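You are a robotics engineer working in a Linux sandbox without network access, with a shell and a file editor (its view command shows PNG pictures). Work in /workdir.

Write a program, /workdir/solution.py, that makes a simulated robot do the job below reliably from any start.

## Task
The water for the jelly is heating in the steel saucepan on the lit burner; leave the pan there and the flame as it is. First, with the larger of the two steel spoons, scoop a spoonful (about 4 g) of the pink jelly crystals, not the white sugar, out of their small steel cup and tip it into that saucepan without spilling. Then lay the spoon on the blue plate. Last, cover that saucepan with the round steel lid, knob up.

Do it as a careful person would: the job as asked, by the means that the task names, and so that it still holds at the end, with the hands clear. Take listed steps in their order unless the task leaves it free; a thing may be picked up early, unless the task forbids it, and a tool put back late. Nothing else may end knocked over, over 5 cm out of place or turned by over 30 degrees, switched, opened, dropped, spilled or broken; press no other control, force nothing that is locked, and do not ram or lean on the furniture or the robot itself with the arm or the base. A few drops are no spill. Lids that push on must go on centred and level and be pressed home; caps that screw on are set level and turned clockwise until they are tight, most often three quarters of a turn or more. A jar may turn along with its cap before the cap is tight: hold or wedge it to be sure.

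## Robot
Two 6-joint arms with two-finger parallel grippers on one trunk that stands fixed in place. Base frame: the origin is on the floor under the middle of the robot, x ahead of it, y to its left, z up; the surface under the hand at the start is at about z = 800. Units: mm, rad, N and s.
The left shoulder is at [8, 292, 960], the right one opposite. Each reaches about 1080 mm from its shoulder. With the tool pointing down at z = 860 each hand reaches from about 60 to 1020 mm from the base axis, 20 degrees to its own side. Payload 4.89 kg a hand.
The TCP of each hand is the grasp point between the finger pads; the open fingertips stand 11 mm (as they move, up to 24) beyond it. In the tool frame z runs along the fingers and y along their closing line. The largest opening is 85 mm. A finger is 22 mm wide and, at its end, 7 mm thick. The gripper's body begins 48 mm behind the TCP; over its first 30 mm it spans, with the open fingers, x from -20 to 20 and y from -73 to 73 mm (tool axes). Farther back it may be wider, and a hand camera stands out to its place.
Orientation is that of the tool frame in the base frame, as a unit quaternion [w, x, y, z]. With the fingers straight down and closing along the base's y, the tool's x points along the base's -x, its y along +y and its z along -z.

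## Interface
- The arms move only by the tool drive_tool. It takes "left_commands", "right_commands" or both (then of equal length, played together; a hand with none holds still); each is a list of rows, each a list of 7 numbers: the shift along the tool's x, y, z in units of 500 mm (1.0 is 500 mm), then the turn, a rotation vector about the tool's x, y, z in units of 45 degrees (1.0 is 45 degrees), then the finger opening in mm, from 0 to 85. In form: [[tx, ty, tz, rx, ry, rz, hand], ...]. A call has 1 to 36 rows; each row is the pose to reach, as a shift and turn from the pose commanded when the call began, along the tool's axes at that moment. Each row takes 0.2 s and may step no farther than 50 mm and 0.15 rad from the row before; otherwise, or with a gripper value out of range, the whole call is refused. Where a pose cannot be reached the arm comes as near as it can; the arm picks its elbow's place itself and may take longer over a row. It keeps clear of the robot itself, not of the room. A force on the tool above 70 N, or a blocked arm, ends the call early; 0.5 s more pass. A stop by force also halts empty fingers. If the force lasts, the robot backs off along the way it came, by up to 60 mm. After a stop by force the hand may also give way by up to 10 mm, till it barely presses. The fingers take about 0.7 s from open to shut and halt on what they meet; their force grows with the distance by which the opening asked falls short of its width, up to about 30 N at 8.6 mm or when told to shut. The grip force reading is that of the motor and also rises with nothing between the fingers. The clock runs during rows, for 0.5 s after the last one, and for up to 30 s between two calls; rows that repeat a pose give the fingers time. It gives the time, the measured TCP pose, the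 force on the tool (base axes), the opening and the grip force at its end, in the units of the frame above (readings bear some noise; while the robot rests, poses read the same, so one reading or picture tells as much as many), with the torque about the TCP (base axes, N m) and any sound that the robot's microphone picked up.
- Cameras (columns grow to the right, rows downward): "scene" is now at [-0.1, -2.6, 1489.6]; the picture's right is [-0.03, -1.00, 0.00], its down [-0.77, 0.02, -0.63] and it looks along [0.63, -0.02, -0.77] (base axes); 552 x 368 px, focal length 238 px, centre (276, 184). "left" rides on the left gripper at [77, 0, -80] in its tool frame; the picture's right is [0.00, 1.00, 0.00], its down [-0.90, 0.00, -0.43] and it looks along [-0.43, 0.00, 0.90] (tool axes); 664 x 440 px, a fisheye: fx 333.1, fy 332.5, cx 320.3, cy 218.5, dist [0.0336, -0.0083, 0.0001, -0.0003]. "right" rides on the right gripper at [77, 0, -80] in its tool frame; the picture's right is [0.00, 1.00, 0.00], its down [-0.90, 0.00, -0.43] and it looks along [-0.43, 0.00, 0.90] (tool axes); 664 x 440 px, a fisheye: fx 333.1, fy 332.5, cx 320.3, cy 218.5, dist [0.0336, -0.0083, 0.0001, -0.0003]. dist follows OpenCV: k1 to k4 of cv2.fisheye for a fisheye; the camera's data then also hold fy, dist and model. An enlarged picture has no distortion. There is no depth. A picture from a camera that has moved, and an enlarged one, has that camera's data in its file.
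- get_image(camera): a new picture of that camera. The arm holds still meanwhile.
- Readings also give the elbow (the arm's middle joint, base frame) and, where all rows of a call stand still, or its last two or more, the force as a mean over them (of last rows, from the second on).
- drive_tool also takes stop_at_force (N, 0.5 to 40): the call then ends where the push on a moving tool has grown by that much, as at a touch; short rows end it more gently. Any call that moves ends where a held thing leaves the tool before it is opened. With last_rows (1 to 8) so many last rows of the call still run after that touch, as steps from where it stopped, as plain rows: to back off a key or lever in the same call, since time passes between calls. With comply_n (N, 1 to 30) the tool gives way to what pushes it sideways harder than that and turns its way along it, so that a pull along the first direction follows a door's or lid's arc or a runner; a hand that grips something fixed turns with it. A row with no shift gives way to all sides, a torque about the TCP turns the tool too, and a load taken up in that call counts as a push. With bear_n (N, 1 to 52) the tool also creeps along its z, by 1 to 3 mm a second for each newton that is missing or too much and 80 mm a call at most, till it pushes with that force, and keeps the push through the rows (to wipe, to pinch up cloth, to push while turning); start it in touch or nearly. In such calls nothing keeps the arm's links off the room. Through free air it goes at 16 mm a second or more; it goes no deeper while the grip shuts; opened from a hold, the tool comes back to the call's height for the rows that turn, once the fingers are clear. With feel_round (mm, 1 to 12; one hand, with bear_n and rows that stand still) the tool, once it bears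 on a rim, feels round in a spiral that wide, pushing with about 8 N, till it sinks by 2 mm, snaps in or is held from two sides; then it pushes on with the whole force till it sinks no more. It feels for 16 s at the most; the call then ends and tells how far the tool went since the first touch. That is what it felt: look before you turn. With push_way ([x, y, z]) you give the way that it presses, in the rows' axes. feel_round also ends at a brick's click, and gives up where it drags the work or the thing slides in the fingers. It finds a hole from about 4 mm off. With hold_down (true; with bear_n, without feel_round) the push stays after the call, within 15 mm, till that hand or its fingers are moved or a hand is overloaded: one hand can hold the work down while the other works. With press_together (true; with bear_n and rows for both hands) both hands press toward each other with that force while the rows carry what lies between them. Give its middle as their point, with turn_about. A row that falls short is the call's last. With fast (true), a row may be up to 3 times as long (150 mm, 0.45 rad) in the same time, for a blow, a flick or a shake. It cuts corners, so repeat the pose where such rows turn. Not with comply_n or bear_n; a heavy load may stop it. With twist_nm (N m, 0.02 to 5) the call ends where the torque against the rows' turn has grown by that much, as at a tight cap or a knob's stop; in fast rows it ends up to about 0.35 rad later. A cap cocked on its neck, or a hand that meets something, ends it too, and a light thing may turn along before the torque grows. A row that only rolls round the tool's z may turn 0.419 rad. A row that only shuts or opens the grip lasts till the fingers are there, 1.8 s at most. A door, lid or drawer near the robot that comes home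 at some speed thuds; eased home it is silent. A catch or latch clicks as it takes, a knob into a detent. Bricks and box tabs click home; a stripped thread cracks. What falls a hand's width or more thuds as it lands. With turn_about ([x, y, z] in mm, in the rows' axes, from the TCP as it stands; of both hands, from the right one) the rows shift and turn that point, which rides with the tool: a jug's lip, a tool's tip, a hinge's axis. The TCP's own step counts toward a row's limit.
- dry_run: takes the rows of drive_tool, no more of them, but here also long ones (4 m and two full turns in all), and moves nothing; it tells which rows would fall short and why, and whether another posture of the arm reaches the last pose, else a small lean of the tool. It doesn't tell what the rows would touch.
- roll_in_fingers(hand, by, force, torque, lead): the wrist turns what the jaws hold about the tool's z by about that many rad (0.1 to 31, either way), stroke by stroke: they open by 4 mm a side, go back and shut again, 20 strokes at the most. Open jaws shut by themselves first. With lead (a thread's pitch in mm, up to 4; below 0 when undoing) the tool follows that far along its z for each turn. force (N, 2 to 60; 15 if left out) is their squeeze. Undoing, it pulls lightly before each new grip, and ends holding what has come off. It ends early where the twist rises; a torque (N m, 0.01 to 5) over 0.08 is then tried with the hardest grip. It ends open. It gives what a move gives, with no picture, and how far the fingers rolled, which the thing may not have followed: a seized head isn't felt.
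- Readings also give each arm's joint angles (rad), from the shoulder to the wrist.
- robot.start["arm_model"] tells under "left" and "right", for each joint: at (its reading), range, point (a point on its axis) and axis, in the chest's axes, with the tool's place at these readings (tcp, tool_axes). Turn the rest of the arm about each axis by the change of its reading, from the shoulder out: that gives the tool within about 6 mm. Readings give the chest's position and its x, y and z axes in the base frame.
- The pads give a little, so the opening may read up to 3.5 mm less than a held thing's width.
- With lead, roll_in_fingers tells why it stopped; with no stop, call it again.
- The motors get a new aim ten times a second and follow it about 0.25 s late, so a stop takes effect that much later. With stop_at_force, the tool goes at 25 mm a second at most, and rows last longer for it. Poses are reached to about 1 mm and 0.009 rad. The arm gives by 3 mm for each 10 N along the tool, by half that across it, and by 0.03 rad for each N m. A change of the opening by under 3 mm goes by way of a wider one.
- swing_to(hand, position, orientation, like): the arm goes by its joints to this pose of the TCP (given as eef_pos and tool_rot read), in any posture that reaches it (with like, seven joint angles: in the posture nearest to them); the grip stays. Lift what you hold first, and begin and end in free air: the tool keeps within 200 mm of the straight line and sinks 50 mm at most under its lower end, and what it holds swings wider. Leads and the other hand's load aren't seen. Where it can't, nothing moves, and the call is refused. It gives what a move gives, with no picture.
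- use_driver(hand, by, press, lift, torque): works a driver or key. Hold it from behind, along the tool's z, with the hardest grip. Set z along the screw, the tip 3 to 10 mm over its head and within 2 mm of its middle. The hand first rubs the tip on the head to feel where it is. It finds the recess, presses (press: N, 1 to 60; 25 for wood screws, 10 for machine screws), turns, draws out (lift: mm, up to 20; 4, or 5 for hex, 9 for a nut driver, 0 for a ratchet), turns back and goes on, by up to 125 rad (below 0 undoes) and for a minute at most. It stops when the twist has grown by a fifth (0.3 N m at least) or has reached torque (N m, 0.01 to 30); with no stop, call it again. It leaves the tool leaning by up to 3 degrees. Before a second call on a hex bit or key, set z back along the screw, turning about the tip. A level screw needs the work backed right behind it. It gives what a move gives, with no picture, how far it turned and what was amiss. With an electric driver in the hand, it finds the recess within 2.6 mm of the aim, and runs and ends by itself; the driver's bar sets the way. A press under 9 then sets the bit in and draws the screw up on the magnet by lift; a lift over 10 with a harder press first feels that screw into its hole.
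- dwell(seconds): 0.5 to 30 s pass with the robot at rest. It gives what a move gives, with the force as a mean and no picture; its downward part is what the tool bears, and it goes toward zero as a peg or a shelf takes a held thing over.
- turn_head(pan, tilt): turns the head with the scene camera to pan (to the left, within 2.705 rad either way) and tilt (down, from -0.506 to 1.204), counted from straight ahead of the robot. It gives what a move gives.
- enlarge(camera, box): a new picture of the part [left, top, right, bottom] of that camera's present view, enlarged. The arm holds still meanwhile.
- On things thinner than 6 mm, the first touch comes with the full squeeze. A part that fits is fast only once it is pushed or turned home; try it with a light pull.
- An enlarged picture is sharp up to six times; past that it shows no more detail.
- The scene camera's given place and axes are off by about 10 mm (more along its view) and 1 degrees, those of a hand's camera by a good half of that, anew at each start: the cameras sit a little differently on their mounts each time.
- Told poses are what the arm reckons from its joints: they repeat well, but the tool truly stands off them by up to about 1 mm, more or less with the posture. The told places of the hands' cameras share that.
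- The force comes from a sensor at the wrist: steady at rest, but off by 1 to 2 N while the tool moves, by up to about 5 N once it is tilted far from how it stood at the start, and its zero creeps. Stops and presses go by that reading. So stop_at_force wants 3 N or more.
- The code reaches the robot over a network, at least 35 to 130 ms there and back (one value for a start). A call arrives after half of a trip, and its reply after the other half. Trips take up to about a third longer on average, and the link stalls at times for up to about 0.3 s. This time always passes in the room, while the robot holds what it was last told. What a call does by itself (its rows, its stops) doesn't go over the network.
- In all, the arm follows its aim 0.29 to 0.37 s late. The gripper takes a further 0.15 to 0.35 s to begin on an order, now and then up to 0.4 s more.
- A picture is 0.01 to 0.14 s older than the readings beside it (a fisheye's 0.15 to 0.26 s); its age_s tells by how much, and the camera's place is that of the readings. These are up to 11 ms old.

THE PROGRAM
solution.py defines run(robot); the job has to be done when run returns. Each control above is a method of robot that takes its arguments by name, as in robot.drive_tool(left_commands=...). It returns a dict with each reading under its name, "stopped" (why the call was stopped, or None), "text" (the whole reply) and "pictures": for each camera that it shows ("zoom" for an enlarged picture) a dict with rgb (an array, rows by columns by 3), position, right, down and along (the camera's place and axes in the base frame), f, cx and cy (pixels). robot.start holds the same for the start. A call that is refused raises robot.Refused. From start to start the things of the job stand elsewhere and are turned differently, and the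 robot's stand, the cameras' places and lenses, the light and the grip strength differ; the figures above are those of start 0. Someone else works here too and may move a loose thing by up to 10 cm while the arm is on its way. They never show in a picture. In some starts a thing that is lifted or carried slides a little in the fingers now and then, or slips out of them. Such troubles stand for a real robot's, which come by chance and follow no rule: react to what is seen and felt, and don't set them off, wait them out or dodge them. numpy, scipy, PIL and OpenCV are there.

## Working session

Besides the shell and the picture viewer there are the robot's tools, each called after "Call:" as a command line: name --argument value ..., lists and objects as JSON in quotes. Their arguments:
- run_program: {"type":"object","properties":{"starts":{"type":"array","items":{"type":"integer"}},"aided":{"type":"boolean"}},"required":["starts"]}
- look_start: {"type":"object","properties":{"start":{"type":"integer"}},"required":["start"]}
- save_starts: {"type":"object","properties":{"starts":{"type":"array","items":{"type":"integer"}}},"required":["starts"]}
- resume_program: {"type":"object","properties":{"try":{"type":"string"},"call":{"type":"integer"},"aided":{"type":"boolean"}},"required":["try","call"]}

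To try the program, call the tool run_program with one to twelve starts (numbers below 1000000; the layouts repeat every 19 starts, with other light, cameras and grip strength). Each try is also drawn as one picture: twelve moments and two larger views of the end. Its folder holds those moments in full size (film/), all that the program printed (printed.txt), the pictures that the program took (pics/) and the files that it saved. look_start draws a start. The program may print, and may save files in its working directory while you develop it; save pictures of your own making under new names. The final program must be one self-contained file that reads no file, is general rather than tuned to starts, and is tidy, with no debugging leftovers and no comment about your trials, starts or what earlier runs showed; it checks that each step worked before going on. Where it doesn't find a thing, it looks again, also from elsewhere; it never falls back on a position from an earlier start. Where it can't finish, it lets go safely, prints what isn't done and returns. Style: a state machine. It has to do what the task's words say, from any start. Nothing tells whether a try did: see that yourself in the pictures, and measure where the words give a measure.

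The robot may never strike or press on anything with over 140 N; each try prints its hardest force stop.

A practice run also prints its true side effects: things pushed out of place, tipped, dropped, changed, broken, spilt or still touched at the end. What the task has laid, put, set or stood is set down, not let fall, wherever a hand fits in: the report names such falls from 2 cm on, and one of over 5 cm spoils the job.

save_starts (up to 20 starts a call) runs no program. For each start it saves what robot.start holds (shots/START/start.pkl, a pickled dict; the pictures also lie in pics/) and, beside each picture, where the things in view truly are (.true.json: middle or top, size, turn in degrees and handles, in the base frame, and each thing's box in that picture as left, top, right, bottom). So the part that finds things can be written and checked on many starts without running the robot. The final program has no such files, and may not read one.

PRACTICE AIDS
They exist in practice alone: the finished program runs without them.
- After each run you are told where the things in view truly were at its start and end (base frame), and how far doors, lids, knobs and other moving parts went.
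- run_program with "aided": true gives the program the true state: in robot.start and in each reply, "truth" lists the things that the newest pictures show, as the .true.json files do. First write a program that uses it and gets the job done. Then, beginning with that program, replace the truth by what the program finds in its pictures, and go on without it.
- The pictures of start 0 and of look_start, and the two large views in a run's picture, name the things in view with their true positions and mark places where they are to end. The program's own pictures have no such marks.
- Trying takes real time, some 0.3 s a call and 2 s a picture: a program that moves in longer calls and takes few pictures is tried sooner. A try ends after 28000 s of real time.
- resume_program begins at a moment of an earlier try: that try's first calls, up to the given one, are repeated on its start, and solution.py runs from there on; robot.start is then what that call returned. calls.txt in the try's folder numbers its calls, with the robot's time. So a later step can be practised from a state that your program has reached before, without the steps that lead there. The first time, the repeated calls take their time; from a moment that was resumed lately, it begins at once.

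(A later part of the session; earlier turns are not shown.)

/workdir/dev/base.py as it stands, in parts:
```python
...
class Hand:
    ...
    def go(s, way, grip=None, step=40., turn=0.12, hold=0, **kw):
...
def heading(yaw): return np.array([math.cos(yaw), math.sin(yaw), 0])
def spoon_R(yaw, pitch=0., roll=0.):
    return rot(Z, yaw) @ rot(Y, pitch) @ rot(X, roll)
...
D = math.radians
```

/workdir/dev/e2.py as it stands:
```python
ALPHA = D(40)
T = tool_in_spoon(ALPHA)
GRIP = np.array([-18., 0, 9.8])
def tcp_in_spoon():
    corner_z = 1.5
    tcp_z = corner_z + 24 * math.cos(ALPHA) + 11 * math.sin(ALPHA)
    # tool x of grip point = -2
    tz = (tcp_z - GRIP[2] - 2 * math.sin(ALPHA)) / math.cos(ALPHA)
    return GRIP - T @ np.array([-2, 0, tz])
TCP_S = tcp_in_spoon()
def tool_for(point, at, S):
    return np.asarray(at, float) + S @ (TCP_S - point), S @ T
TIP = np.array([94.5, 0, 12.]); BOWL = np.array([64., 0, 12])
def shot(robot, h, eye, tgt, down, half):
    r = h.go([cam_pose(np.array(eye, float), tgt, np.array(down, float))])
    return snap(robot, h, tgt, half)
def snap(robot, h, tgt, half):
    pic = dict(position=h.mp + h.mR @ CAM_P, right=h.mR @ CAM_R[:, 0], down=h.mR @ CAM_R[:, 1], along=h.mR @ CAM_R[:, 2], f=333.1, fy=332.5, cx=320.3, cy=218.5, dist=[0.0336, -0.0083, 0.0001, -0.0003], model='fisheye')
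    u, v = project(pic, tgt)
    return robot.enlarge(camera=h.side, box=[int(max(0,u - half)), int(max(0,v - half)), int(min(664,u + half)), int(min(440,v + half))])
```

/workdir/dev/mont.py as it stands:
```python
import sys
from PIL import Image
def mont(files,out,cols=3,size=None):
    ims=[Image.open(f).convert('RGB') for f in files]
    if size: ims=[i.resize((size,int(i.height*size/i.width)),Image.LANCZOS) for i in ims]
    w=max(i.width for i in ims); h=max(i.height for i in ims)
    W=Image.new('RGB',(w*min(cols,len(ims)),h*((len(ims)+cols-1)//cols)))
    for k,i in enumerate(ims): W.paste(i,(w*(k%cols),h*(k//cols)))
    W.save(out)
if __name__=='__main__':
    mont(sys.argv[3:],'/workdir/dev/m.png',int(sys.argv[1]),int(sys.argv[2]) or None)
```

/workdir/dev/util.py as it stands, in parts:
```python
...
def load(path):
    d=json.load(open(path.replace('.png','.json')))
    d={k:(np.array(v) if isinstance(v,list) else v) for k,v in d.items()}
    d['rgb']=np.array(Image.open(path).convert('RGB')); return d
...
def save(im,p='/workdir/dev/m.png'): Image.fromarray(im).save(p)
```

View /workdir/dev/m.png

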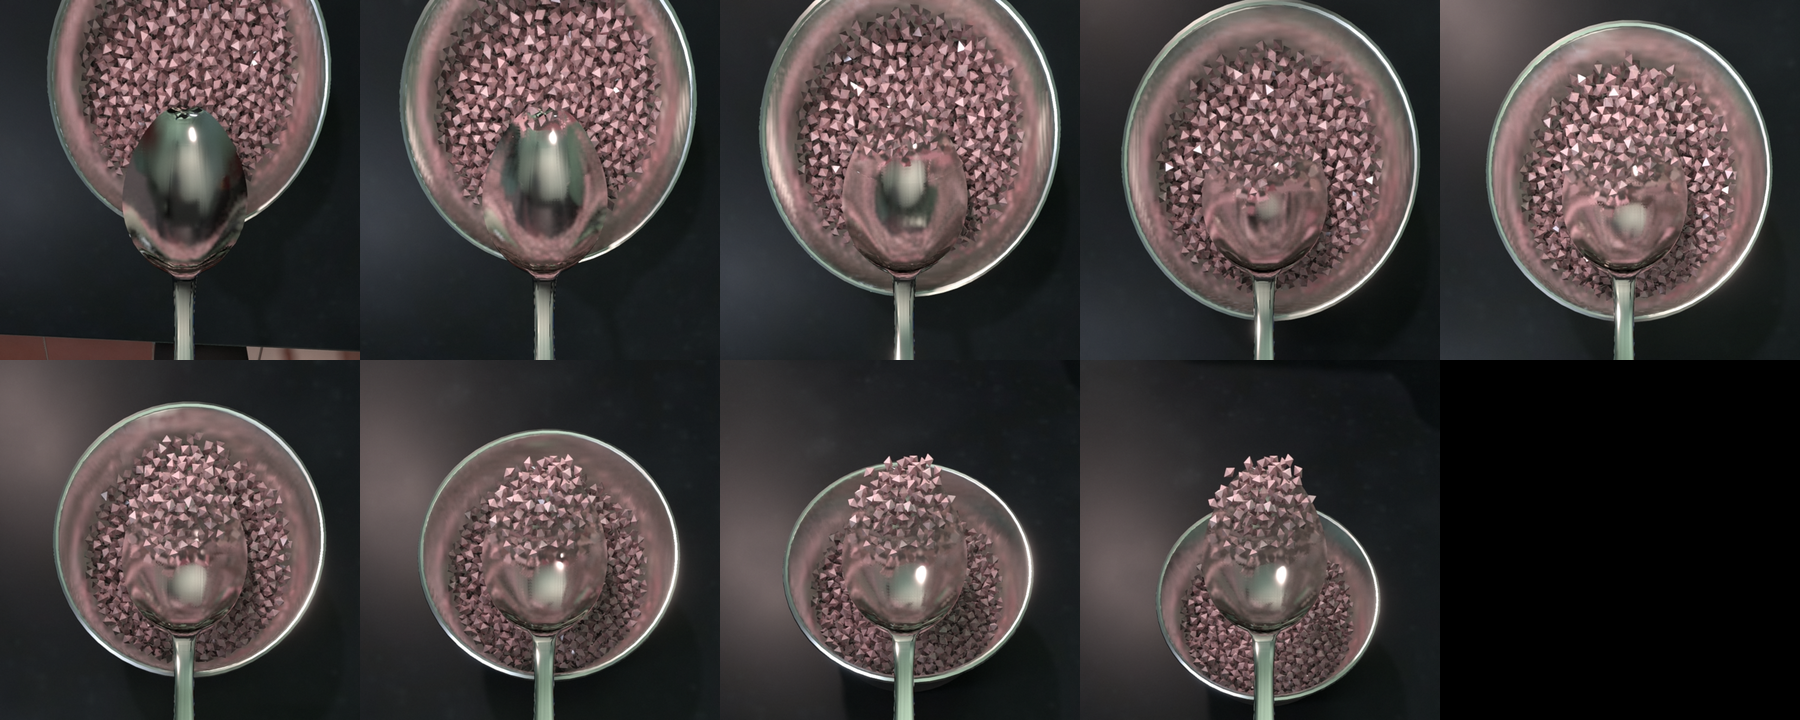

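```bash
cd /workdir; python3 -c "
from PIL import Image
im=Image.open('runs/005_start0/film.png'); print(im.size)
import glob
print([ (f.split('/')[-1],Image.open(f).size) for f in sorted(glob.glob('runs/005_start0/film/*'))][-3:])
w,h=im.size
im.crop((0,int(h*0.5),w,h)).save('dev/m.png')"
```

```text
(1280, 1000)
[('09_43s.png', (640, 400)), ('10_43s.png', (640, 400)), ('11_45s.png', (640, 400))]
```

View /workdir/dev/m.png

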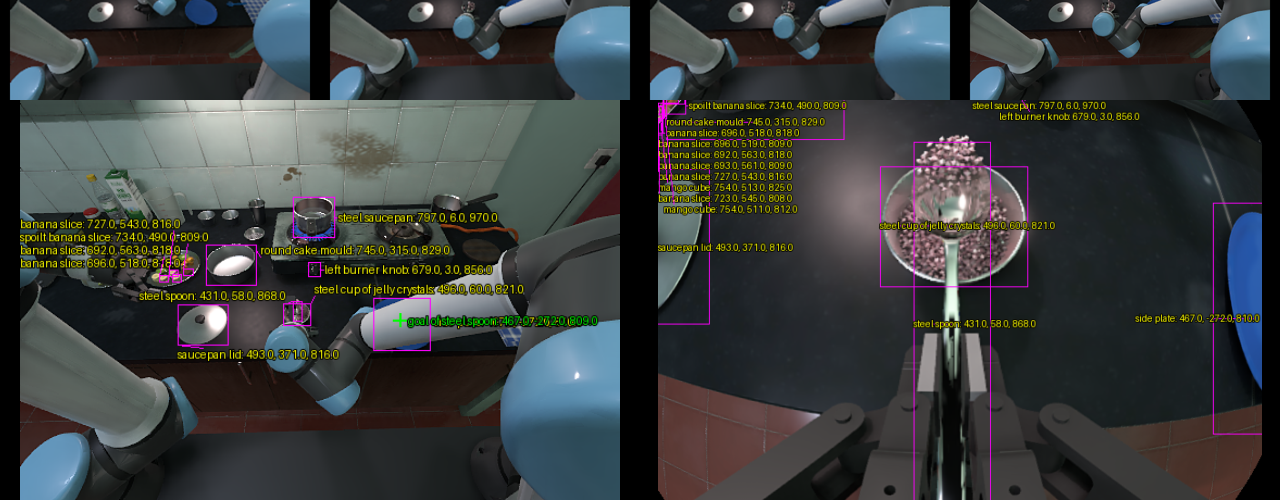

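```bash
cd /workdir; tail -2 runs/005_start0/calls.txt; cat > dev/e4run.py <<'E'
def run(robot):
    Rh, Lh = Hand(robot, 'right'), Hand(robot, 'left'); Rh.grip = 0
    cup = np.array([496., 60, 800]); yaw = D(3)
    def at(s, z, pitch, roll=0, side=0): return tool_for(BOWL, cup + s * heading(yaw) + side * heading(yaw + D(90)) + z * Z, spoon_R(yaw, D(pitch), D(roll)))
    B = lambda: Rh.mp + Rh.mR @ T.T @ (BOWL - TCP_S)
    for pitch in (-10, -20):
        Rh.go([at(-5, 85, pitch)], step=4, turn=0.05); snap(robot, Rh, B(), 110)
    for amp in (3, 6):
        Rh.go([at(-5, 85, -10)], step=4, turn=0.05)
        Rh.go([at(-5, 85, -10, 0, amp * (-1) ** k) for k in range(10)] + [at(-5, 85, -10)]); snap(robot, Rh, B(), 110)
    Rh.go([at(-5, 85, 0)], step=4, turn=0.05); snap(robot, Rh, B(), 110)
    spot = np.array([540., -60, 800])
    def at2(z, pitch, y=0): return tool_for(TIP, spot + z * Z + y * Y, spoon_R(yaw, D(pitch)))
    Rh.go([at2(85, 0), at2(30, 0)], step=10)
    snap(robot, Rh, B(), 110)
    for k, pitch in enumerate((20, 30, 40, 50, 60, 70)):
        Rh.go([at2(12, pitch, -15 * k)], step=3, turn=0.03); snap(robot, Rh, B(), 110)
    Rh.go([at2(120, 30, -40)])
    snap(robot, Rh, spot + [0,-40,0], 130)
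E
cat dev/base.py dev/e2.py dev/e4run.py > solution.py
```

```text
35 44.5 s drive_tool
36 44.6 s enlarge
```

Call:
resume_program --try "005_start0" --call 36

```text
start 0: the program ran to its end; ended at 83 s after 28 calls; force stops 0; side effects: spilled 3 ml or g; spoon is still touched; something was spilt; picture: runs/006_start0/film.png
truly, at the start (base frame, mm): steel spoon middle [485.0, -45.0, 809.0], turned 3.0 degrees; steel cup of jelly crystals middle [496.0, 60.0, 821.0], turned 147.0 degrees; steel saucepan middle [797.0, 6.0, 970.0], turned 175.0 degrees; side plate middle [467.0, -272.0, 810.0], turned -16.0 degrees; saucepan lid middle [493.0, 371.0, 816.0], turned -9.0 degrees
truly, at the end (base frame, mm): steel spoon middle [446.0, -105.0, 967.0], turned 3.0 degrees; steel cup of jelly crystals middle [496.0, 60.0, 821.0], turned 147.0 degrees; steel saucepan middle [797.0, 6.0, 970.0], turned 175.0 degrees; side plate middle [467.0, -272.0, 810.0], turned -16.0 degrees; saucepan lid middle [493.0, 371.0, 816.0], turned -9.0 degrees; left burner knob middle [679.0, 3.0, 856.0], turned to 90.0 degrees (shut 0.0, open 140.0); right burner knob middle [679.0, -352.0, 856.0], turned to 0.0 degrees (shut 0.0, open 140.0); round cake mould middle [745.0, 315.0, 829.0], turned -90.0 degrees; banana slice middle [696.0, 518.0, 818.0], turned -41.0 degrees; banana slice middle [692.0, 563.0, 818.0], turned -84.0 degrees; spoilt banana slice middle [734.0, 490.0, 809.0], turned 96.0 degrees; banana slice middle [727.0, 543.0, 816.0], turned -34.0 degrees; banana slice middle [702.0, 597.0, 818.0], turned 30.0 degrees; mango cube middle [782.0, 491.0, 827.0], turned -113.0 degrees; gas stove middle [855.0, -188.0, 845.0], turned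 -90.0 degrees; steel plate of cut fruit middle [755.0, 555.0, 809.0], turned -90.0 degrees
truly, parts that move: left burner knob turns from 0 (shut) to 140 (open) degrees: 90 at the start, 90 to 90 on the way, 90 at the end; right burner knob turns from 0 (shut) to 140 (open) degrees: 0 at the start, 0 to 0 on the way, 0 at the end; right crockery cupboard door turns from 0 (shut) to 108 (open) degrees: 0 at the start, 0 to 0 on the way, 0 at the end
```

```bash
cd /workdir; R=$(ls -d runs/*|tail -1); echo $R; ls $R/pics | grep png | tr '\n' ' '; python3 dev/mont.py 5 360 $(ls $R/pics/*zoom*.png | tail -13)
```

```text
runs/006_start0
046_zoom.png 048_zoom.png 051_zoom.png 054_zoom.png 058_zoom.png 060_zoom.png 063_zoom.png 066_zoom.png 068_zoom.png 071_zoom.png 073_zoom.png 076_zoom.png 078_zoom.png 080_zoom.png 
```

View /workdir/dev/m.png

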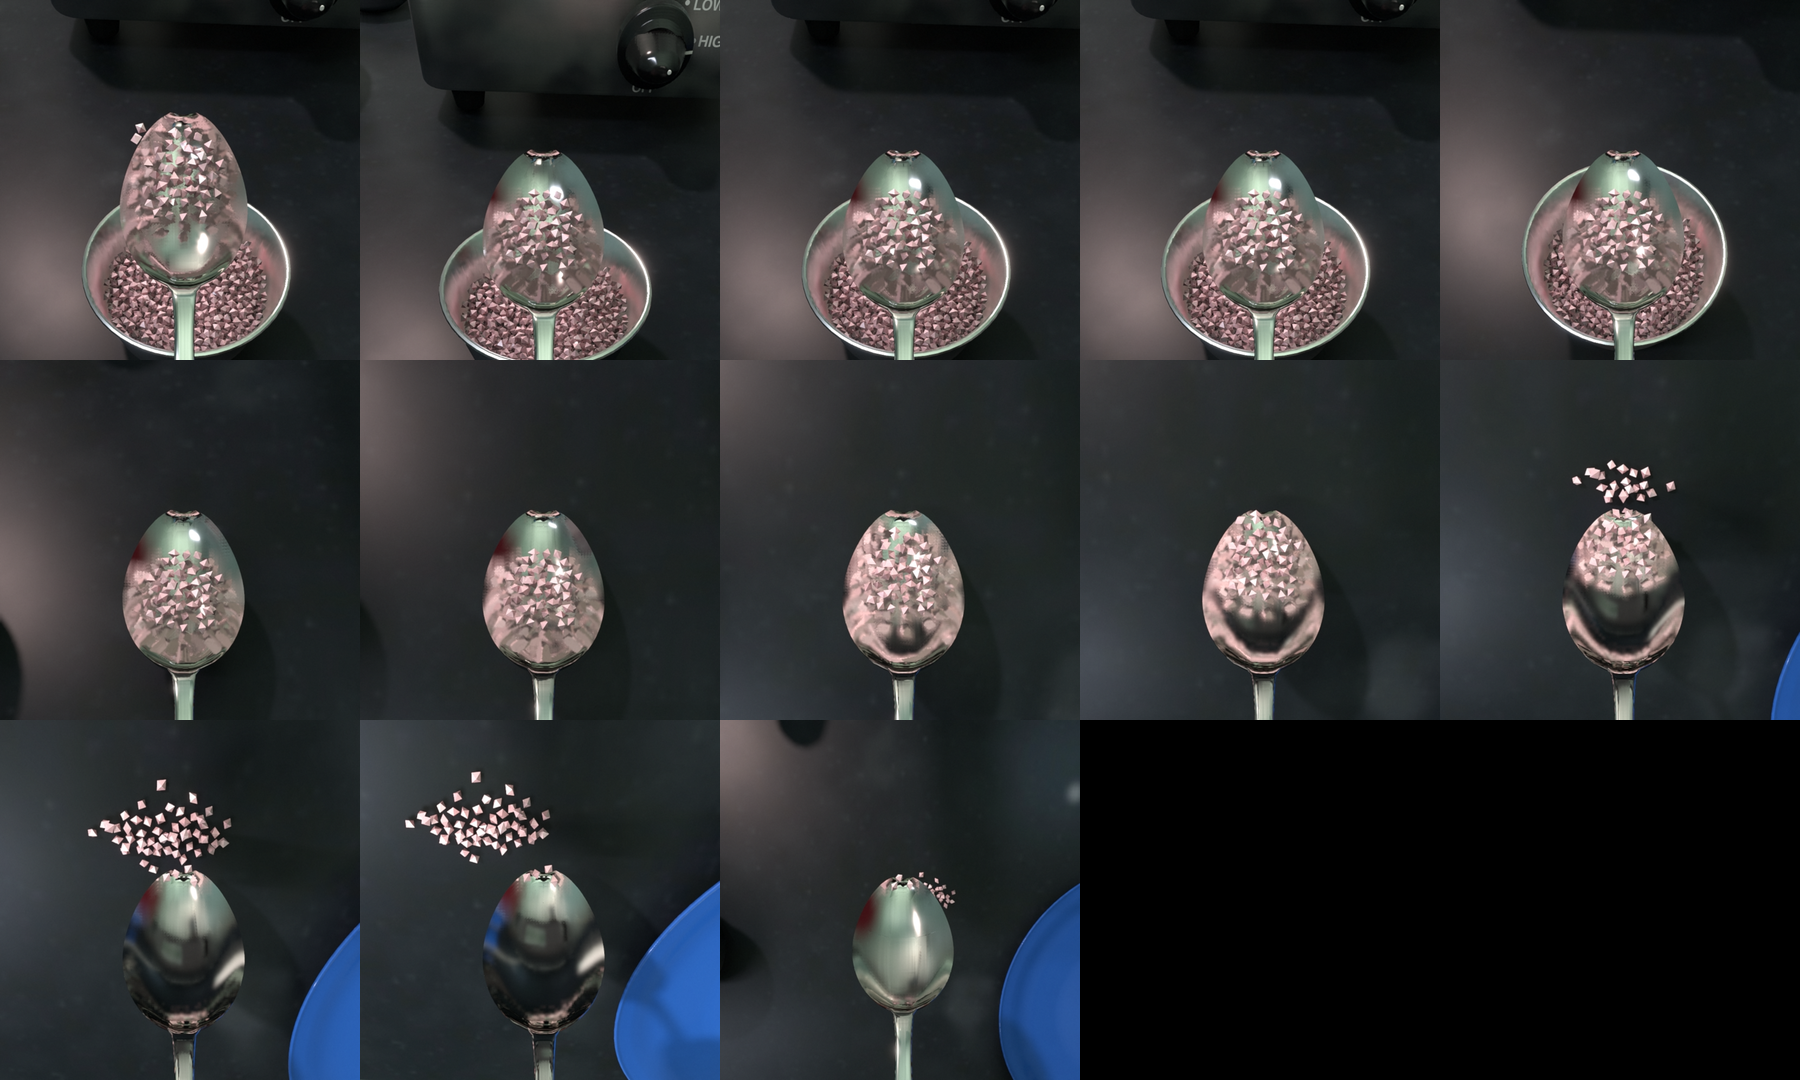

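```bash
cd /workdir; python3 - <<'E'
from PIL import Image
P='runs/006_start0/pics/'
ims=[Image.open('runs/005_start0/pics/044_zoom.png').crop((160,140,500,540)),Image.open(P+'046_zoom.png').crop((160,140,500,540)),Image.open(P+'048_zoom.png').crop((160,140,500,540)),Image.open(P+'078_zoom.png').crop((60,20,400,420))]
W=Image.new('RGB',(4*476,560))
for k,i in enumerate(ims): W.paste(i.resize((476,560),Image.LANCZOS),(476*k,0))
W.save('dev/m.png')
E
```

```text
(no output)
```

View /workdir/dev/m.png

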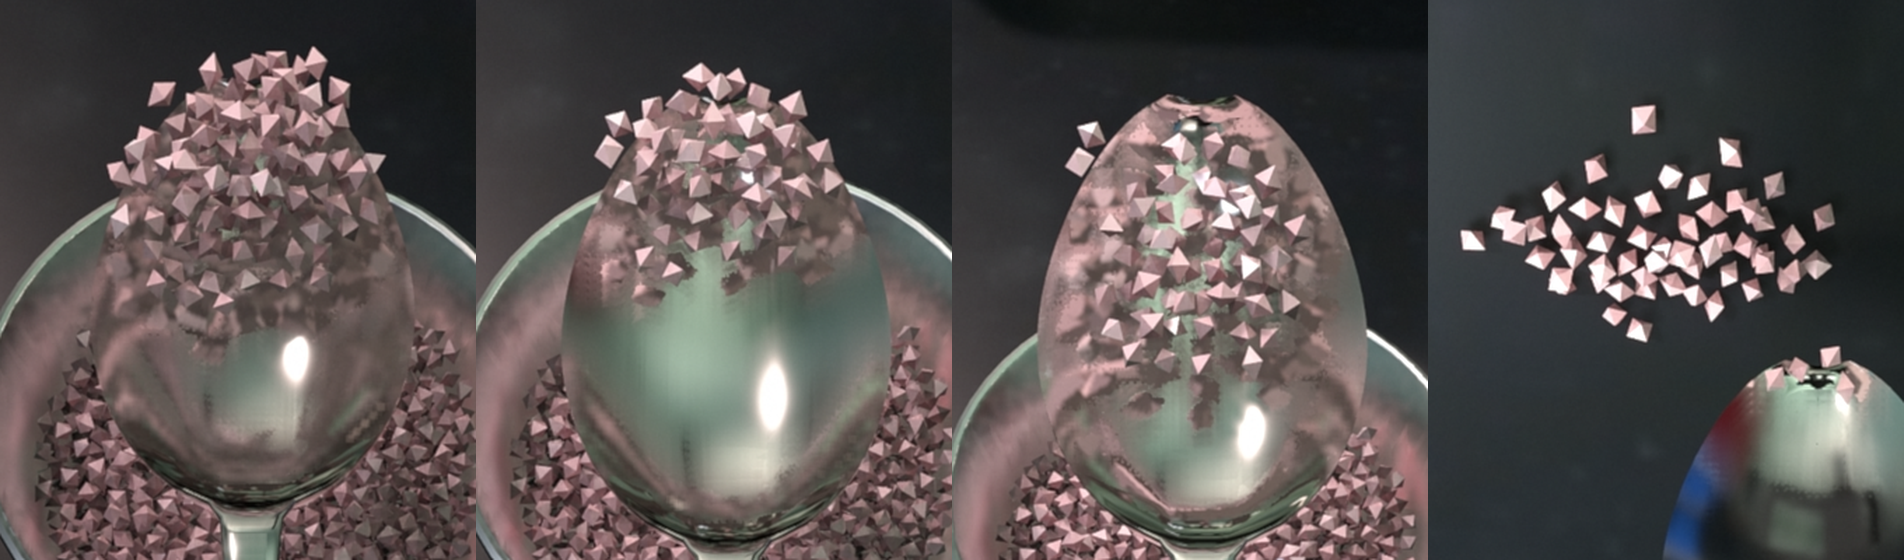

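```bash
cd /workdir; mkdir -p src; cat > src/a_core.py <<'E'
"""Scoop jelly crystals into the saucepan, lay the spoon on the plate, put the lid on.

The right hand works the spoon and the left hand the lid.  All places come from the
hand cameras, which are calibrated on the way.  Units: mm, rad, g.  Poses are 4 x 4
matrices in the base frame.
"""
import math

import cv2
import numpy as np
from scipy.optimize import least_squares
from scipy.spatial.transform import Rotation

X, Y, Z = np.eye(3)
rad = math.radians

COUNTER = 800.0
CUP_RADIUS, CUP_HEIGHT = 41.0, 42.0
PLATE_RADIUS, PLATE_HEIGHT = 99.5, 19.0
LID_RADIUS, LID_EDGE, LID_HEIGHT = 78.0, 3.0, 33.0
PAN_RADIUS, PAN_RIM = 73.5, 1002.0


class Trouble(Exception):
    """A step did not work out; the state machine decides how to go on."""


# ---------------------------------------------------------------- geometry

def unit(v):
    v = np.asarray(v, float)
    return v / np.linalg.norm(v, axis=-1, keepdims=True)


def wrap(angle):
    return (angle + math.pi) % (2 * math.pi) - math.pi


def heading(yaw):
    return np.array([math.cos(yaw), math.sin(yaw), 0.0])


def shift(v):
    pose = np.eye(4)
    pose[:3, 3] = v
    return pose


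def turn(v):
    pose = np.eye(4)
    pose[:3, :3] = Rotation.from_rotvec(v).as_matrix()
    return pose


def frame(place, yaw=0.0, pitch=0.0, roll=0.0):
    """A frame at `place` whose x heads along `yaw` and dips by `pitch`."""
    return shift(place) @ turn(yaw * Z) @ turn(pitch * Y) @ turn(roll * X)


def inv(pose):
    return np.linalg.inv(pose)


def moved(pose, points):
    return np.asarray(points, float) @ pose[:3, :3].T + pose[:3, 3]


def rotvec(pose):
    return Rotation.from_matrix(pose[..., :3, :3]).as_rotvec()


def gap(a, b):
    """Distance and angle between two poses."""
    return np.linalg.norm(a[:3, 3] - b[:3, 3]), np.linalg.norm(rotvec(inv(a) @ b))


def straight(poses, step=35.0, angle=0.12):
    """Straight moves through `poses`, cut into short steps; the first pose is kept."""
    path = [poses[0]]
    for a, b in zip(poses, poses[1:]):
        way, spin = b[:3, 3] - a[:3, 3], rotvec(inv(a) @ b)
        n = max(1, math.ceil(np.linalg.norm(way) / step), math.ceil(np.linalg.norm(spin) / angle))
        path += [shift(way * k / n) @ a @ turn(spin * k / n) for k in range(1, n + 1)]
    return np.array(path)


def leaning_tool(lean):
    """Tool axes for a grasp from above and behind, the camera over the thing's +x side."""
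    return turn(-lean * Y) @ turn(math.pi * X)


# ---------------------------------------------------------------- arm model

class Kinematics:
    """One arm in its elbow-up posture.  The left arm is the right one's mirror image."""

    def __init__(self, start, side):
        model = start["arm_model"][side]
        point, tcp = np.array(model["point"]), np.array(model["tcp"])
        self.mirror = np.diag([1.0, -1.0 if side == "left" else 1.0, 1.0, 1.0])
        self.base = (point[0] + start["chest position"]) @ self.mirror[:3, :3]
        across = np.array(model["axis"][1])
        self.upper = np.linalg.norm(np.cross(point[3] - point[1], across))
        self.fore = np.linalg.norm(np.cross(point[4] - point[3], across))
        self.offset = abs((point[5] - point[0]) @ across)
        self.link = abs((point[6] - point[5]) @ model["axis"][5])
        self.hand = abs((tcp - point[5]) @ model["axis"][6])
        self.limits = np.delete(np.array(model["range"]), 2, axis=0)

    def joints(self, poses):
        """Joint angles for each pose; NaN where it is out of reach."""
        poses = self.mirror @ np.reshape(poses, (-1, 4, 4)) @ self.mirror
        x, z = poses[:, :3, 0], poses[:, :3, 2]
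        wrist = poses[:, :3, 3] - self.hand * z - self.base
        with np.errstate(invalid="ignore", divide="ignore"):
            pan = (np.arctan2(wrist[:, 1], wrist[:, 0])
                   - np.arcsin(self.offset / np.hypot(wrist[:, 0], wrist[:, 1])))
            out = np.stack([np.cos(pan), np.sin(pan), 0 * pan], axis=1)
            across = np.cross(Z, out)
            link = unit(np.cross(z, across))
            end = wrist - self.link * link
            a, b = (end * out).sum(1), end[:, 2]
            elbow = np.arccos((a * a + b * b - self.upper ** 2 - self.fore ** 2)
                              / (2 * self.upper * self.fore))
            lift = np.arctan2(a, b) - np.arctan2(self.fore * np.sin(elbow),
                                                 self.upper + self.fore * np.cos(elbow))
            bend = lift + elbow + math.pi / 2 - np.arctan2((link * out).sum(1), link[:, 2])
            middle = self.limits[3].mean()
            swing = np.arccos((z * across).sum(1))
            spin = np.arctan2((np.cross(x, link) * z).sum(1), -(link * x).sum(1))
            return np.stack([pan, lift, elbow, wrap(bend - middle) + middle, swing, spin], axis=1)

    def chain(self, joints):
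        """Tool poses, and the elbow, the forearm's end and the two wrist centres."""
        pan, lift, elbow, bend, swing, spin = np.reshape(joints, (-1, 6)).T[:, :, None]
        out = np.cos(pan) * X + np.sin(pan) * Y
        across = np.cross(Z, out)

        def leaning(angle):
            return np.sin(angle) * out + np.cos(angle) * Z

        knee = self.base + self.upper * leaning(lift)
        end = knee + self.fore * leaning(lift + elbow)
        link = leaning(lift + elbow + math.pi / 2 - bend)
        inner = end + self.offset * across
        wrist = inner + self.link * link
        z = np.cos(swing) * across + np.sin(swing) * np.cross(across, link)
        x = -np.cos(spin) * link - np.sin(spin) * np.cross(z, link)
        poses = np.tile(np.eye(4), (len(z), 1, 1))
        poses[:, :3] = np.stack([x, np.cross(z, x), z, wrist + self.hand * z], axis=2)
        points = np.stack([knee, end, inner, wrist], axis=1) @ self.mirror[:3, :3]
        return self.mirror @ poses @ self.mirror, points

    def slack(self, joints):
        """The least angle left to a joint's stop, a stretched elbow or a straight wrist."""
        if np.isnan(joints).any() or np.abs(np.diff(joints, axis=0)).max(initial=0) > 1.0:
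            return -1.0
        return min((joints - self.limits[:, 0]).min(), (self.limits[:, 1] - joints).min(),
                   joints[:, 2].min() - 0.2, np.sin(joints[:, 4]).min() - 0.25)


def hand_spheres(opening):
    """The hand as spheres (x, y, z, radius) in the tool frame; the four pads come first."""
    half = opening / 2
    pads = [(0, s * (half + 3), z, 12) for s in (-1, 1) for z in (10, -8)]
    links = [(0, s * y, z, r) for s in (-1, 1)
             for y, z, r in ((half + 10, -28, 16), (0.5 * half + 28, -48, 19), (52, -70, 22))]
    body = [(0, 0, -80, 32), (0, 0, -115, 44), (0, 0, -155, 42), (0, 0, -195, 42),
            (0, 0, -255, 52), (83, 0, -103, 25), (55, 0, -120, 13), (-40, 0, -105, 29)]
    return np.array(pads + links + body, float)


def box_distance(points, low, high):
    excess = np.maximum(np.subtract(low, points), points - high)
    return np.linalg.norm(np.maximum(excess, 0), axis=-1) + np.minimum(excess.max(-1), 0)


def post_distance(points, centre, radius, top):
    side = np.linalg.norm(points[..., :2] - centre[:2], axis=-1) - radius
    up = points[..., 2] - top
    return np.hypot(np.maximum(side, 0), np.maximum(up, 0)) + np.minimum(np.maximum(side, up), 0)


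def rod_distance(points, a, b):
    t = np.clip(((points - a) * (b - a)).sum(-1) / ((b - a) ** 2).sum(-1), 0, 1)
    return np.linalg.norm(points - a - t[..., None] * (b - a), axis=-1)


class Room:
    """What has been found so far, and the space that the arms must keep out of."""

    def __init__(self):
        self.cup = self.plate = self.lid = self.pan = self.spoon = None
        self.pan_handle = math.pi

    def distance(self, points, ignore=()):
        far = 1e4
        parts = {"counter": points[..., 2] - COUNTER,
                 "stand": box_distance(points, (-far, -330, 0), (130, 330, 1600))}
        for name, radius, height in (("cup", CUP_RADIUS, CUP_HEIGHT + 1),
                                     ("plate", PLATE_RADIUS, PLATE_HEIGHT + 1)):
            centre = getattr(self, name)
            if centre is not None:
                parts[name] = post_distance(points, centre, radius, centre[2] + height)
        if self.lid is not None:
            parts["lid"] = np.minimum(post_distance(points, self.lid, LID_RADIUS, self.lid[2] + 12),
                                      post_distance(points, self.lid, 16, self.lid[2] + LID_HEIGHT))
        if self.pan is None:
            parts["stove"] = box_distance(points, (600, -far, 0), (far, far, 1040))
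        else:
            x, y, rim = self.pan
            along = heading(self.pan_handle)
            parts["pan"] = post_distance(points, self.pan, PAN_RADIUS + 2, rim + 2)
            parts["handle"] = rod_distance(points, self.pan + 85 * along - 10 * Z,
                                           self.pan + 200 * along + 14 * Z) - 16
            parts["stove"] = np.minimum.reduce([
                box_distance(points, (x - 172, y - 540, 0), (far, y + 165, COUNTER + 92)),
                box_distance(points, (x - 120, y - 470, 0), (far, y + 115, COUNTER + 115)),
                box_distance(points, (x - 206, y - 22, 0), (far, y + 28, COUNTER + 80)),
                box_distance(points, (x - 206, y - 377, 0), (far, y - 327, COUNTER + 80))])
            parts["clutter"] = np.minimum.reduce([
                post_distance(points, self.pan + (-121, 315, 0), 92, COUNTER + 60),
                box_distance(points, (x - 215, y + 400, 0), (far, far, COUNTER + 45)),
                box_distance(points, (x - 40, y + 160, 0), (far, far, COUNTER + 130)),
                box_distance(points, (x + 40, y + 400, 0), (far, far, COUNTER + 260)),
                x + 185 - points[..., 0]])
        return np.minimum.reduce([d for name, d in parts.items() if name not in ignore])


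class Arm:
    """One arm: its readings, checked paths and moves."""

    def __init__(self, robot, side, room):
        self.robot, self.side, self.room = robot, side, room
        self.model = Kinematics(robot.start, side)
        self.opening = 85.0
        self.load = np.zeros((0, 4))
        self.read(robot.start)

    def read(self, reply):
        w, x, y, z = reply[self.side + "_tool_rot"]
        self.pose = shift(reply[self.side + "_eef_pos"])
        self.pose[:3, :3] = Rotation.from_quat([x, y, z, w]).as_matrix()
        self.width = reply[self.side + "_gripper_width"]
        self.force = np.array(reply[self.side + "_contact_force"])

    def clearance(self, path, touch=(), opening=None, load=None, slack=0.02):
        """The least gap to the room along `path`; the pads and the load may `touch` things."""
        path = np.reshape(path, (-1, 4, 4))
        joints = self.model.joints(path)
        if self.model.slack(joints) < slack:
            return -math.inf
        knee, end, inner, wrist = np.moveaxis(self.model.chain(joints)[1], 1, 0)
        links = np.stack([knee, (2 * knee + end) / 3, (knee + 2 * end) / 3, end,
                          (end + inner) / 2, inner, (inner + wrist) / 2], axis=1)
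        radii = np.array([75, 55, 50, 60, 50, 62, 45])
        hand = hand_spheres(self.opening if opening is None else opening)
        spheres = np.vstack([self.load if load is None else load, hand])
        centres = np.einsum("nij,kj->nki", path[:, :3, :3], spheres[:, :3]) + path[:, None, :3, 3]
        tips = len(spheres) - len(hand) + 4
        return min((self.room.distance(links) - radii).min(),
                   (self.room.distance(centres[:, :tips], touch) - spheres[:tips, 3]).min(),
                   (self.room.distance(centres[:, tips:]) - spheres[tips:, 3]).min(),
                   (rod_distance(centres, knee[:, None], end[:, None]) - spheres[:, 3] - 45).min())

    def follow(self, path, opening=None, **options):
        """Drive through `path`, which begins at the present pose.  Returns why it stopped."""
        if opening is not None:
            self.opening = opening
        todo = list(path[1:])
        while todo:
            base, rows = inv(self.pose), []
            while todo and len(rows) < 36:
                step = base @ todo[0]
                if rows and np.linalg.norm(rotvec(step)) > 2.8:
                    break
                rows.append([*(step[:3, 3] / 500).tolist(), *(rotvec(step) / rad(45)).tolist(),
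                             float(self.opening)])
                aim = todo.pop(0)
            reply = self.robot.drive_tool(**{self.side + "_commands": rows}, **options)
            self.read(reply)
            if reply["stopped"]:
                return reply["stopped"]
            distance, angle = gap(self.pose, aim)
            if distance > 6 or angle > 0.05:
                return "the arm fell short"
        return None

    def move(self, *poses, step=35.0, angle=0.12, opening=None):
        """Straight moves that must not be stopped."""
        self.run(straight([self.pose, *poses], step, angle), opening)

    def run(self, path, opening=None):
        stopped = self.follow(path, opening)
        if stopped:
            raise Trouble(f"{self.side} arm: {stopped}")

    def feel(self, pose, force, step=4.0):
        """A slow straight move that ends at a touch.  Tells whether it did."""
        return self.follow(straight([self.pose, pose], step, 0.05), stop_at_force=force) is not None

    def grip(self, opening):
        self.opening = opening
        self.read(self.robot.drive_tool(**{self.side + "_commands": [[0.0] * 6 + [opening]] * 2}))

    def by_joints(self, a, b):
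        """The path from pose a to pose b on which every joint turns evenly."""
        ends = self.model.joints([a, b])
        if np.isnan(ends).any():
            return None
        fine = self.model.chain(np.linspace(ends[0], ends[1], 400))[0]
        effort = np.maximum(np.linalg.norm(np.diff(fine[:, :3, 3], axis=0), axis=1) / 40,
                            np.linalg.norm(rotvec(inv(fine[:-1]) @ fine[1:]), axis=1) / 0.125)
        effort = np.r_[0, np.cumsum(effort)]
        marks = np.linspace(0, effort[-1], max(2, math.ceil(effort[-1]) + 1))
        return fine[np.minimum(np.searchsorted(effort, marks), len(fine) - 1)]

    def route(self, goal):
        """A clear path to `goal`, over the top of things if need be; None if there is none."""
        start = self.pose
        needed = min(25, self.clearance(start, slack=-0.05) - 1, self.clearance(goal) - 1)
        if self.clearance(goal) < 0:
            return None
        for height in (0, 920, 980, 1050, 1120, 1200):
            for back in (0, 120):
                a, b = (shift((max(0, height - p[2, 3]) * Z - back * X * (p[0, 3] > 600))) @ p
                        for p in (start, goal))
                middle = self.by_joints(a, b)
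                if middle is None:
                    continue
                rise = straight([start, a])[:-1] if gap(start, a)[0] > 1 else np.zeros((0, 4, 4))
                sink = straight([b, goal])[1:] if gap(goal, b)[0] > 1 else np.zeros((0, 4, 4))
                path = np.concatenate([rise, middle, sink])
                if self.clearance(path, slack=-0.05) >= needed:
                    return path
        return None

    def travel(self, *goals, opening=None):
        """Go to the first of `goals` to which there is a clear way."""
        for goal in goals:
            path = self.route(goal)
            if path is not None:
                return self.run(path, opening)
        raise Trouble(f"{self.side} arm: no clear way")
E
cat > src/b_camera.py <<'E'


# ---------------------------------------------------------------- cameras

class Picture:
    """A picture with its camera's pose (x right, y down, z along the view)."""

    def __init__(self, data, correction):
        self.data = data
        self.rgb = np.asarray(data["rgb"], np.float32)
        self.told = shift(data["position"])
        self.told[:3, :3] = unit([data["right"], data["down"], data["along"]]).T
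        self.pose = self.told @ correction

    def pixels(self, points):
        """Where base-frame points show, as (column, row)."""
        data = self.data
        x, y, z = np.moveaxis(moved(inv(self.pose), points), -1, 0)
        if data.get("model") == "fisheye":
            off_axis = np.hypot(x, y) + 1e-9
            t = np.arctan2(off_axis, z)
            scale = t * np.polyval([*data["dist"][::-1], 1], t * t) / off_axis
        else:
            scale = 1 / np.maximum(z, 1e-3)
        return np.stack([data["cx"] + data["f"] * scale * x,
                         data["cy"] + data.get("fy", data["f"]) * scale * y], axis=-1)

    def sample(self, points, image=None):
        """The image at a grid of points, and where the grid lies within the picture."""
        uv = (self.pixels(points) - 0.5).astype(np.float32)
        inside = ((uv >= 0) & (uv <= np.array(self.rgb.shape[1::-1]) - 1)).all(-1)
        return cv2.remap(self.rgb if image is None else image, uv[..., 0], uv[..., 1],
                         cv2.INTER_LINEAR, borderMode=cv2.BORDER_REPLICATE), inside

    def grain(self, point):
        """The size of a pixel at that point, in mm."""
        return np.linalg.norm(point - self.pose[:3, 3]) / self.data["f"]


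class Camera:
    """A hand's camera, with the correction of its mount."""

    def __init__(self, robot, arm):
        self.robot, self.arm = robot, arm
        self.correction = np.eye(4)
        self.lens = robot.start["pictures"][arm.side]
        self.mount = inv(arm.pose) @ Picture(self.lens, self.correction).told

    def take(self):
        reply = self.robot.get_image(camera=self.arm.side)
        return Picture(reply["pictures"][self.arm.side], self.correction)

    def close_up(self, point, radius):
        """An enlarged picture of the ball with that radius round `point`."""
        view = Picture(self.lens, self.correction)
        view.pose = self.arm.pose @ self.mount @ self.correction
        half = max(56.0, radius / view.grain(point))
        size = np.array(view.rgb.shape[1::-1])
        middle = np.clip(view.pixels(point), 20, size - 20)
        box = [*np.maximum(middle - half, 0), *np.minimum(middle + half, size)]
        reply = self.robot.enlarge(camera=self.arm.side, box=[int(round(v)) for v in box])
        return Picture(reply["pictures"]["zoom"], self.correction)

    def aimed(self, target, distance, yaw, slant=0.0, above=0.0):
        """The tool pose from which the camera sees `target`, `above` the picture's middle.

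        The picture's lower edge points along `yaw`; the view slants that way from plumb.
        """
        eye = frame(target, yaw, -slant) @ shift(distance * Z) @ turn(-above * Y)
        return eye @ turn(math.pi * unit(X + Y)) @ inv(self.mount)
E
cat > dev/build.sh <<'E'
#!/bin/bash
cd /workdir; cat src/*.py "$@" > solution.py; python3 -m py_compile solution.py && wc -l solution.py
E
chmod +x dev/build.sh
cat > dev/x_collect.py <<'E'

def run(robot):
    import pickle
    room = Room(); R = Arm(robot, 'right', room); L = Arm(robot, 'left', room)
    cr, cl = Camera(robot, R), Camera(robot, L)
    T = {t['name']: t for t in robot.start['truth']}
    g = lambda n: np.array([*T[n]['centre'][:2], 800.])
    out = {'truth': T}
    def keep(name, pic, arm): out[name] = dict(pic.data, tool=arm.pose)
    R.travel(frame([480, -160, 1260]) @ turn(math.pi * Y)); L.travel(frame([480, 330, 1260]) @ turn(math.pi * Y))
    keep('survey_r', cr.take(), R); keep('survey_l', cl.take(), L)
    room.cup, room.plate, room.lid, room.spoon = g('steel cup of jelly crystals'), g('side plate'), g('saucepan lid'), g('steel spoon')
    L.travel(frame([400, 480, 1260]) @ turn(math.pi * Y))
    R.travel(cr.aimed(np.array([860, 0, 950.]), 500, rad(15), rad(40), rad(10))); keep('stove', cr.take(), R)
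    room.pan = g('steel saucepan') + [69, -6, 202]
    def views(arm, cam, name, target, radius, specs):
        for k, (d, yaw, slant, above) in enumerate(specs):
            try: arm.travel(cam.aimed(target, d, rad(yaw), rad(slant), rad(above)))
            except Trouble as e: print(name, k, e); continue
            keep(f'{name}{k}', cam.close_up(target, radius), arm)
    views(R, cr, 'panr', room.pan, 110, [(330, 20, 35, 12), (300, 70, 35, 12)])
    views(R, cr, 'cup', room.cup + 42 * Z, 62, [(400, 30, 15, 15), (210, -60, 10, 10), (210, 120, 10, 10), (210, 30, 25, 20)])
    views(R, cr, 'spoon', room.spoon + 10 * Z, 125, [(300, 0, 5, 10)])
    views(R, cr, 'plate', room.plate + 19 * Z, 125, [(330, 0, 5, 12)])
    R.travel(frame([400, -480, 1260]) @ turn(math.pi * Y))
    views(L, cl, 'lid', room.lid + 3 * Z, 100, [(420, 0, 10, 15), (260, -90, 10, 12), (260, 90, 10, 12), (260, 0, 35, 15)])
    views(L, cl, 'panl', room.pan, 110, [(330, -25, 40, 12)])
    pickle.dump(out, open('views.pkl', 'wb'))
E
dev/build.sh dev/x_collect.py; python3 - <<'E'
import pickle,sys,numpy as np
sys.path.insert(0,'/workdir')
from solution import *
np.set_printoptions(precision=3,suppress=True,linewidth=150)
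class Rb: pass
rb=Rb(); rb.start=pickle.load(open('shots/0/start.pkl','rb'))
room=Room()
for side in ('left','right'):
    a=Arm(rb,side,room); m=a.model; q=m.joints(a.pose); print(m.upper,m.fore,m.offset,m.link,m.hand,q,rb.start[side+'_joint angles'],gap(m.chain(q)[0][0],a.pose), m.chain(q)[1][0,0], a.clearance(a.pose))
    c=Camera(rb,a); print(c.mount)
    p=c.aimed(np.array([860,0,950.]),500,rad(15),rad(40),rad(10)); print(p@c.mount, a.clearance(p))
E
```

```text
442 solution.py
425.05019950331047 391.9973164080031 134.05744 99.99772000000002 242.05787 [[ 0.384 -0.218  1.41   1.192  1.571  0.384]] [0.382, -0.218, 0.0, 1.41, 1.192, 1.571, 0.382] (np.float64(8.038873388460929e-14), np.float64(1.8080783149992225e-16)) [ -25.237  454.546 1374.868] 24.111000766244615
[[ -0.001  -0.902  -0.431  77.5  ]
 [  1.      0.     -0.003  -0.2  ]
 [  0.003  -0.431   0.902 -79.5  ]
 [  0.      0.      0.      1.   ]]
[[  -0.259    0.621    0.74   549.557]
 [   0.966    0.166    0.198  -83.183]
 [  -0.       0.766   -0.643 1333.022]
 [   0.       0.       0.       1.   ]] 57.46235374529408
424.97997435291 392.0294663817664 134.06685 100.03981999999996 242.10674999999995 [[ 0.31  -0.073  1.405  1.336  1.572  0.314]] [0.311, -0.072, 0.0, 1.403, 1.335, 1.571, 0.314] (np.float64(2.5579538487363607e-13), np.float64(8.356182041026689e-17)) [  30.653 -429.318 1383.754] 9.3668962890832
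[[ -0.001  -0.903  -0.43   77.076]
 [  1.     -0.     -0.002  -0.609]
 [  0.001  -0.43    0.903 -80.809]
 [  0.      0.      0.      1.   ]]
[[  -0.259    0.621    0.74   549.557]
 [   0.966    0.166    0.198  -83.183]
 [  -0.       0.766   -0.643 1333.022]
 [   0.       0.       0.       1.   ]] -15.315136136405336
```

```bash
cd /workdir; sed -i 's/(-far, -330, 0), (130, 330, 1600)/(-far, -150, 0), (110, 150, 1650)/' src/a_core.py; dev/build.sh dev/x_collect.py; python3 - <<'E'
import pickle,sys,numpy as np
sys.path.insert(0,'/workdir')
from solution import *
np.set_printoptions(precision=2,suppress=True,linewidth=150)
class Rb: pass
rb=Rb(); rb.start=pickle.load(open('shots/0/start.pkl','rb'))
room=Room()
a=Arm(rb,'right',room); c=Camera(rb,a); print(a.clearance(a.pose))
for d,y,s,ab in [(500,15,40,10),(500,15,40,20),(520,25,40,25),(550,15,45,25)]:
    p=c.aimed(np.array([860,0,950.]),d,rad(y),rad(s),rad(ab)); q=a.model.joints(p); print(p[:3,3],q,a.clearance(p),a.model.chain(q)[1][0].ravel())
E
```

```text
442 solution.py
70.78665245678678
[ 649.5   -55.57 1291.54] [[0.38 0.27 1.05 1.74 1.62 0.1 ]] 71.24181454705757 [ 164.21 -378.91 1369.89  516.79 -240.08 1470.4   467.67 -115.34 1470.4   552.43  -81.96 1511.76]
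[ 654.93  -54.12 1310.18] [[0.38 0.2  1.17 1.97 1.64 0.1 ]] 71.45472334170611 [ 138.87 -388.3  1376.32  495.67 -245.18 1453.11  445.76 -120.75 1453.11  522.4   -90.01 1509.58]
[ 657.22  -93.67 1335.11] [[ 0.26  0.11  1.26  2.06  1.46 -0.14]] 69.6073309884371 [ 105.66 -407.75 1382.26  477.18 -308.7  1458.7   442.65 -179.16 1458.7   517.66 -159.16 1521.79]
[ 591.95  -70.99 1335.39] [[ 0.41 -0.    1.44  2.21  1.67  0.1 ]] 71.80144220881786 [  58.6  -420.55 1384.88  415.26 -266.79 1438.11  362.19 -143.67 1438.11  427.98 -115.31 1507.93]
```

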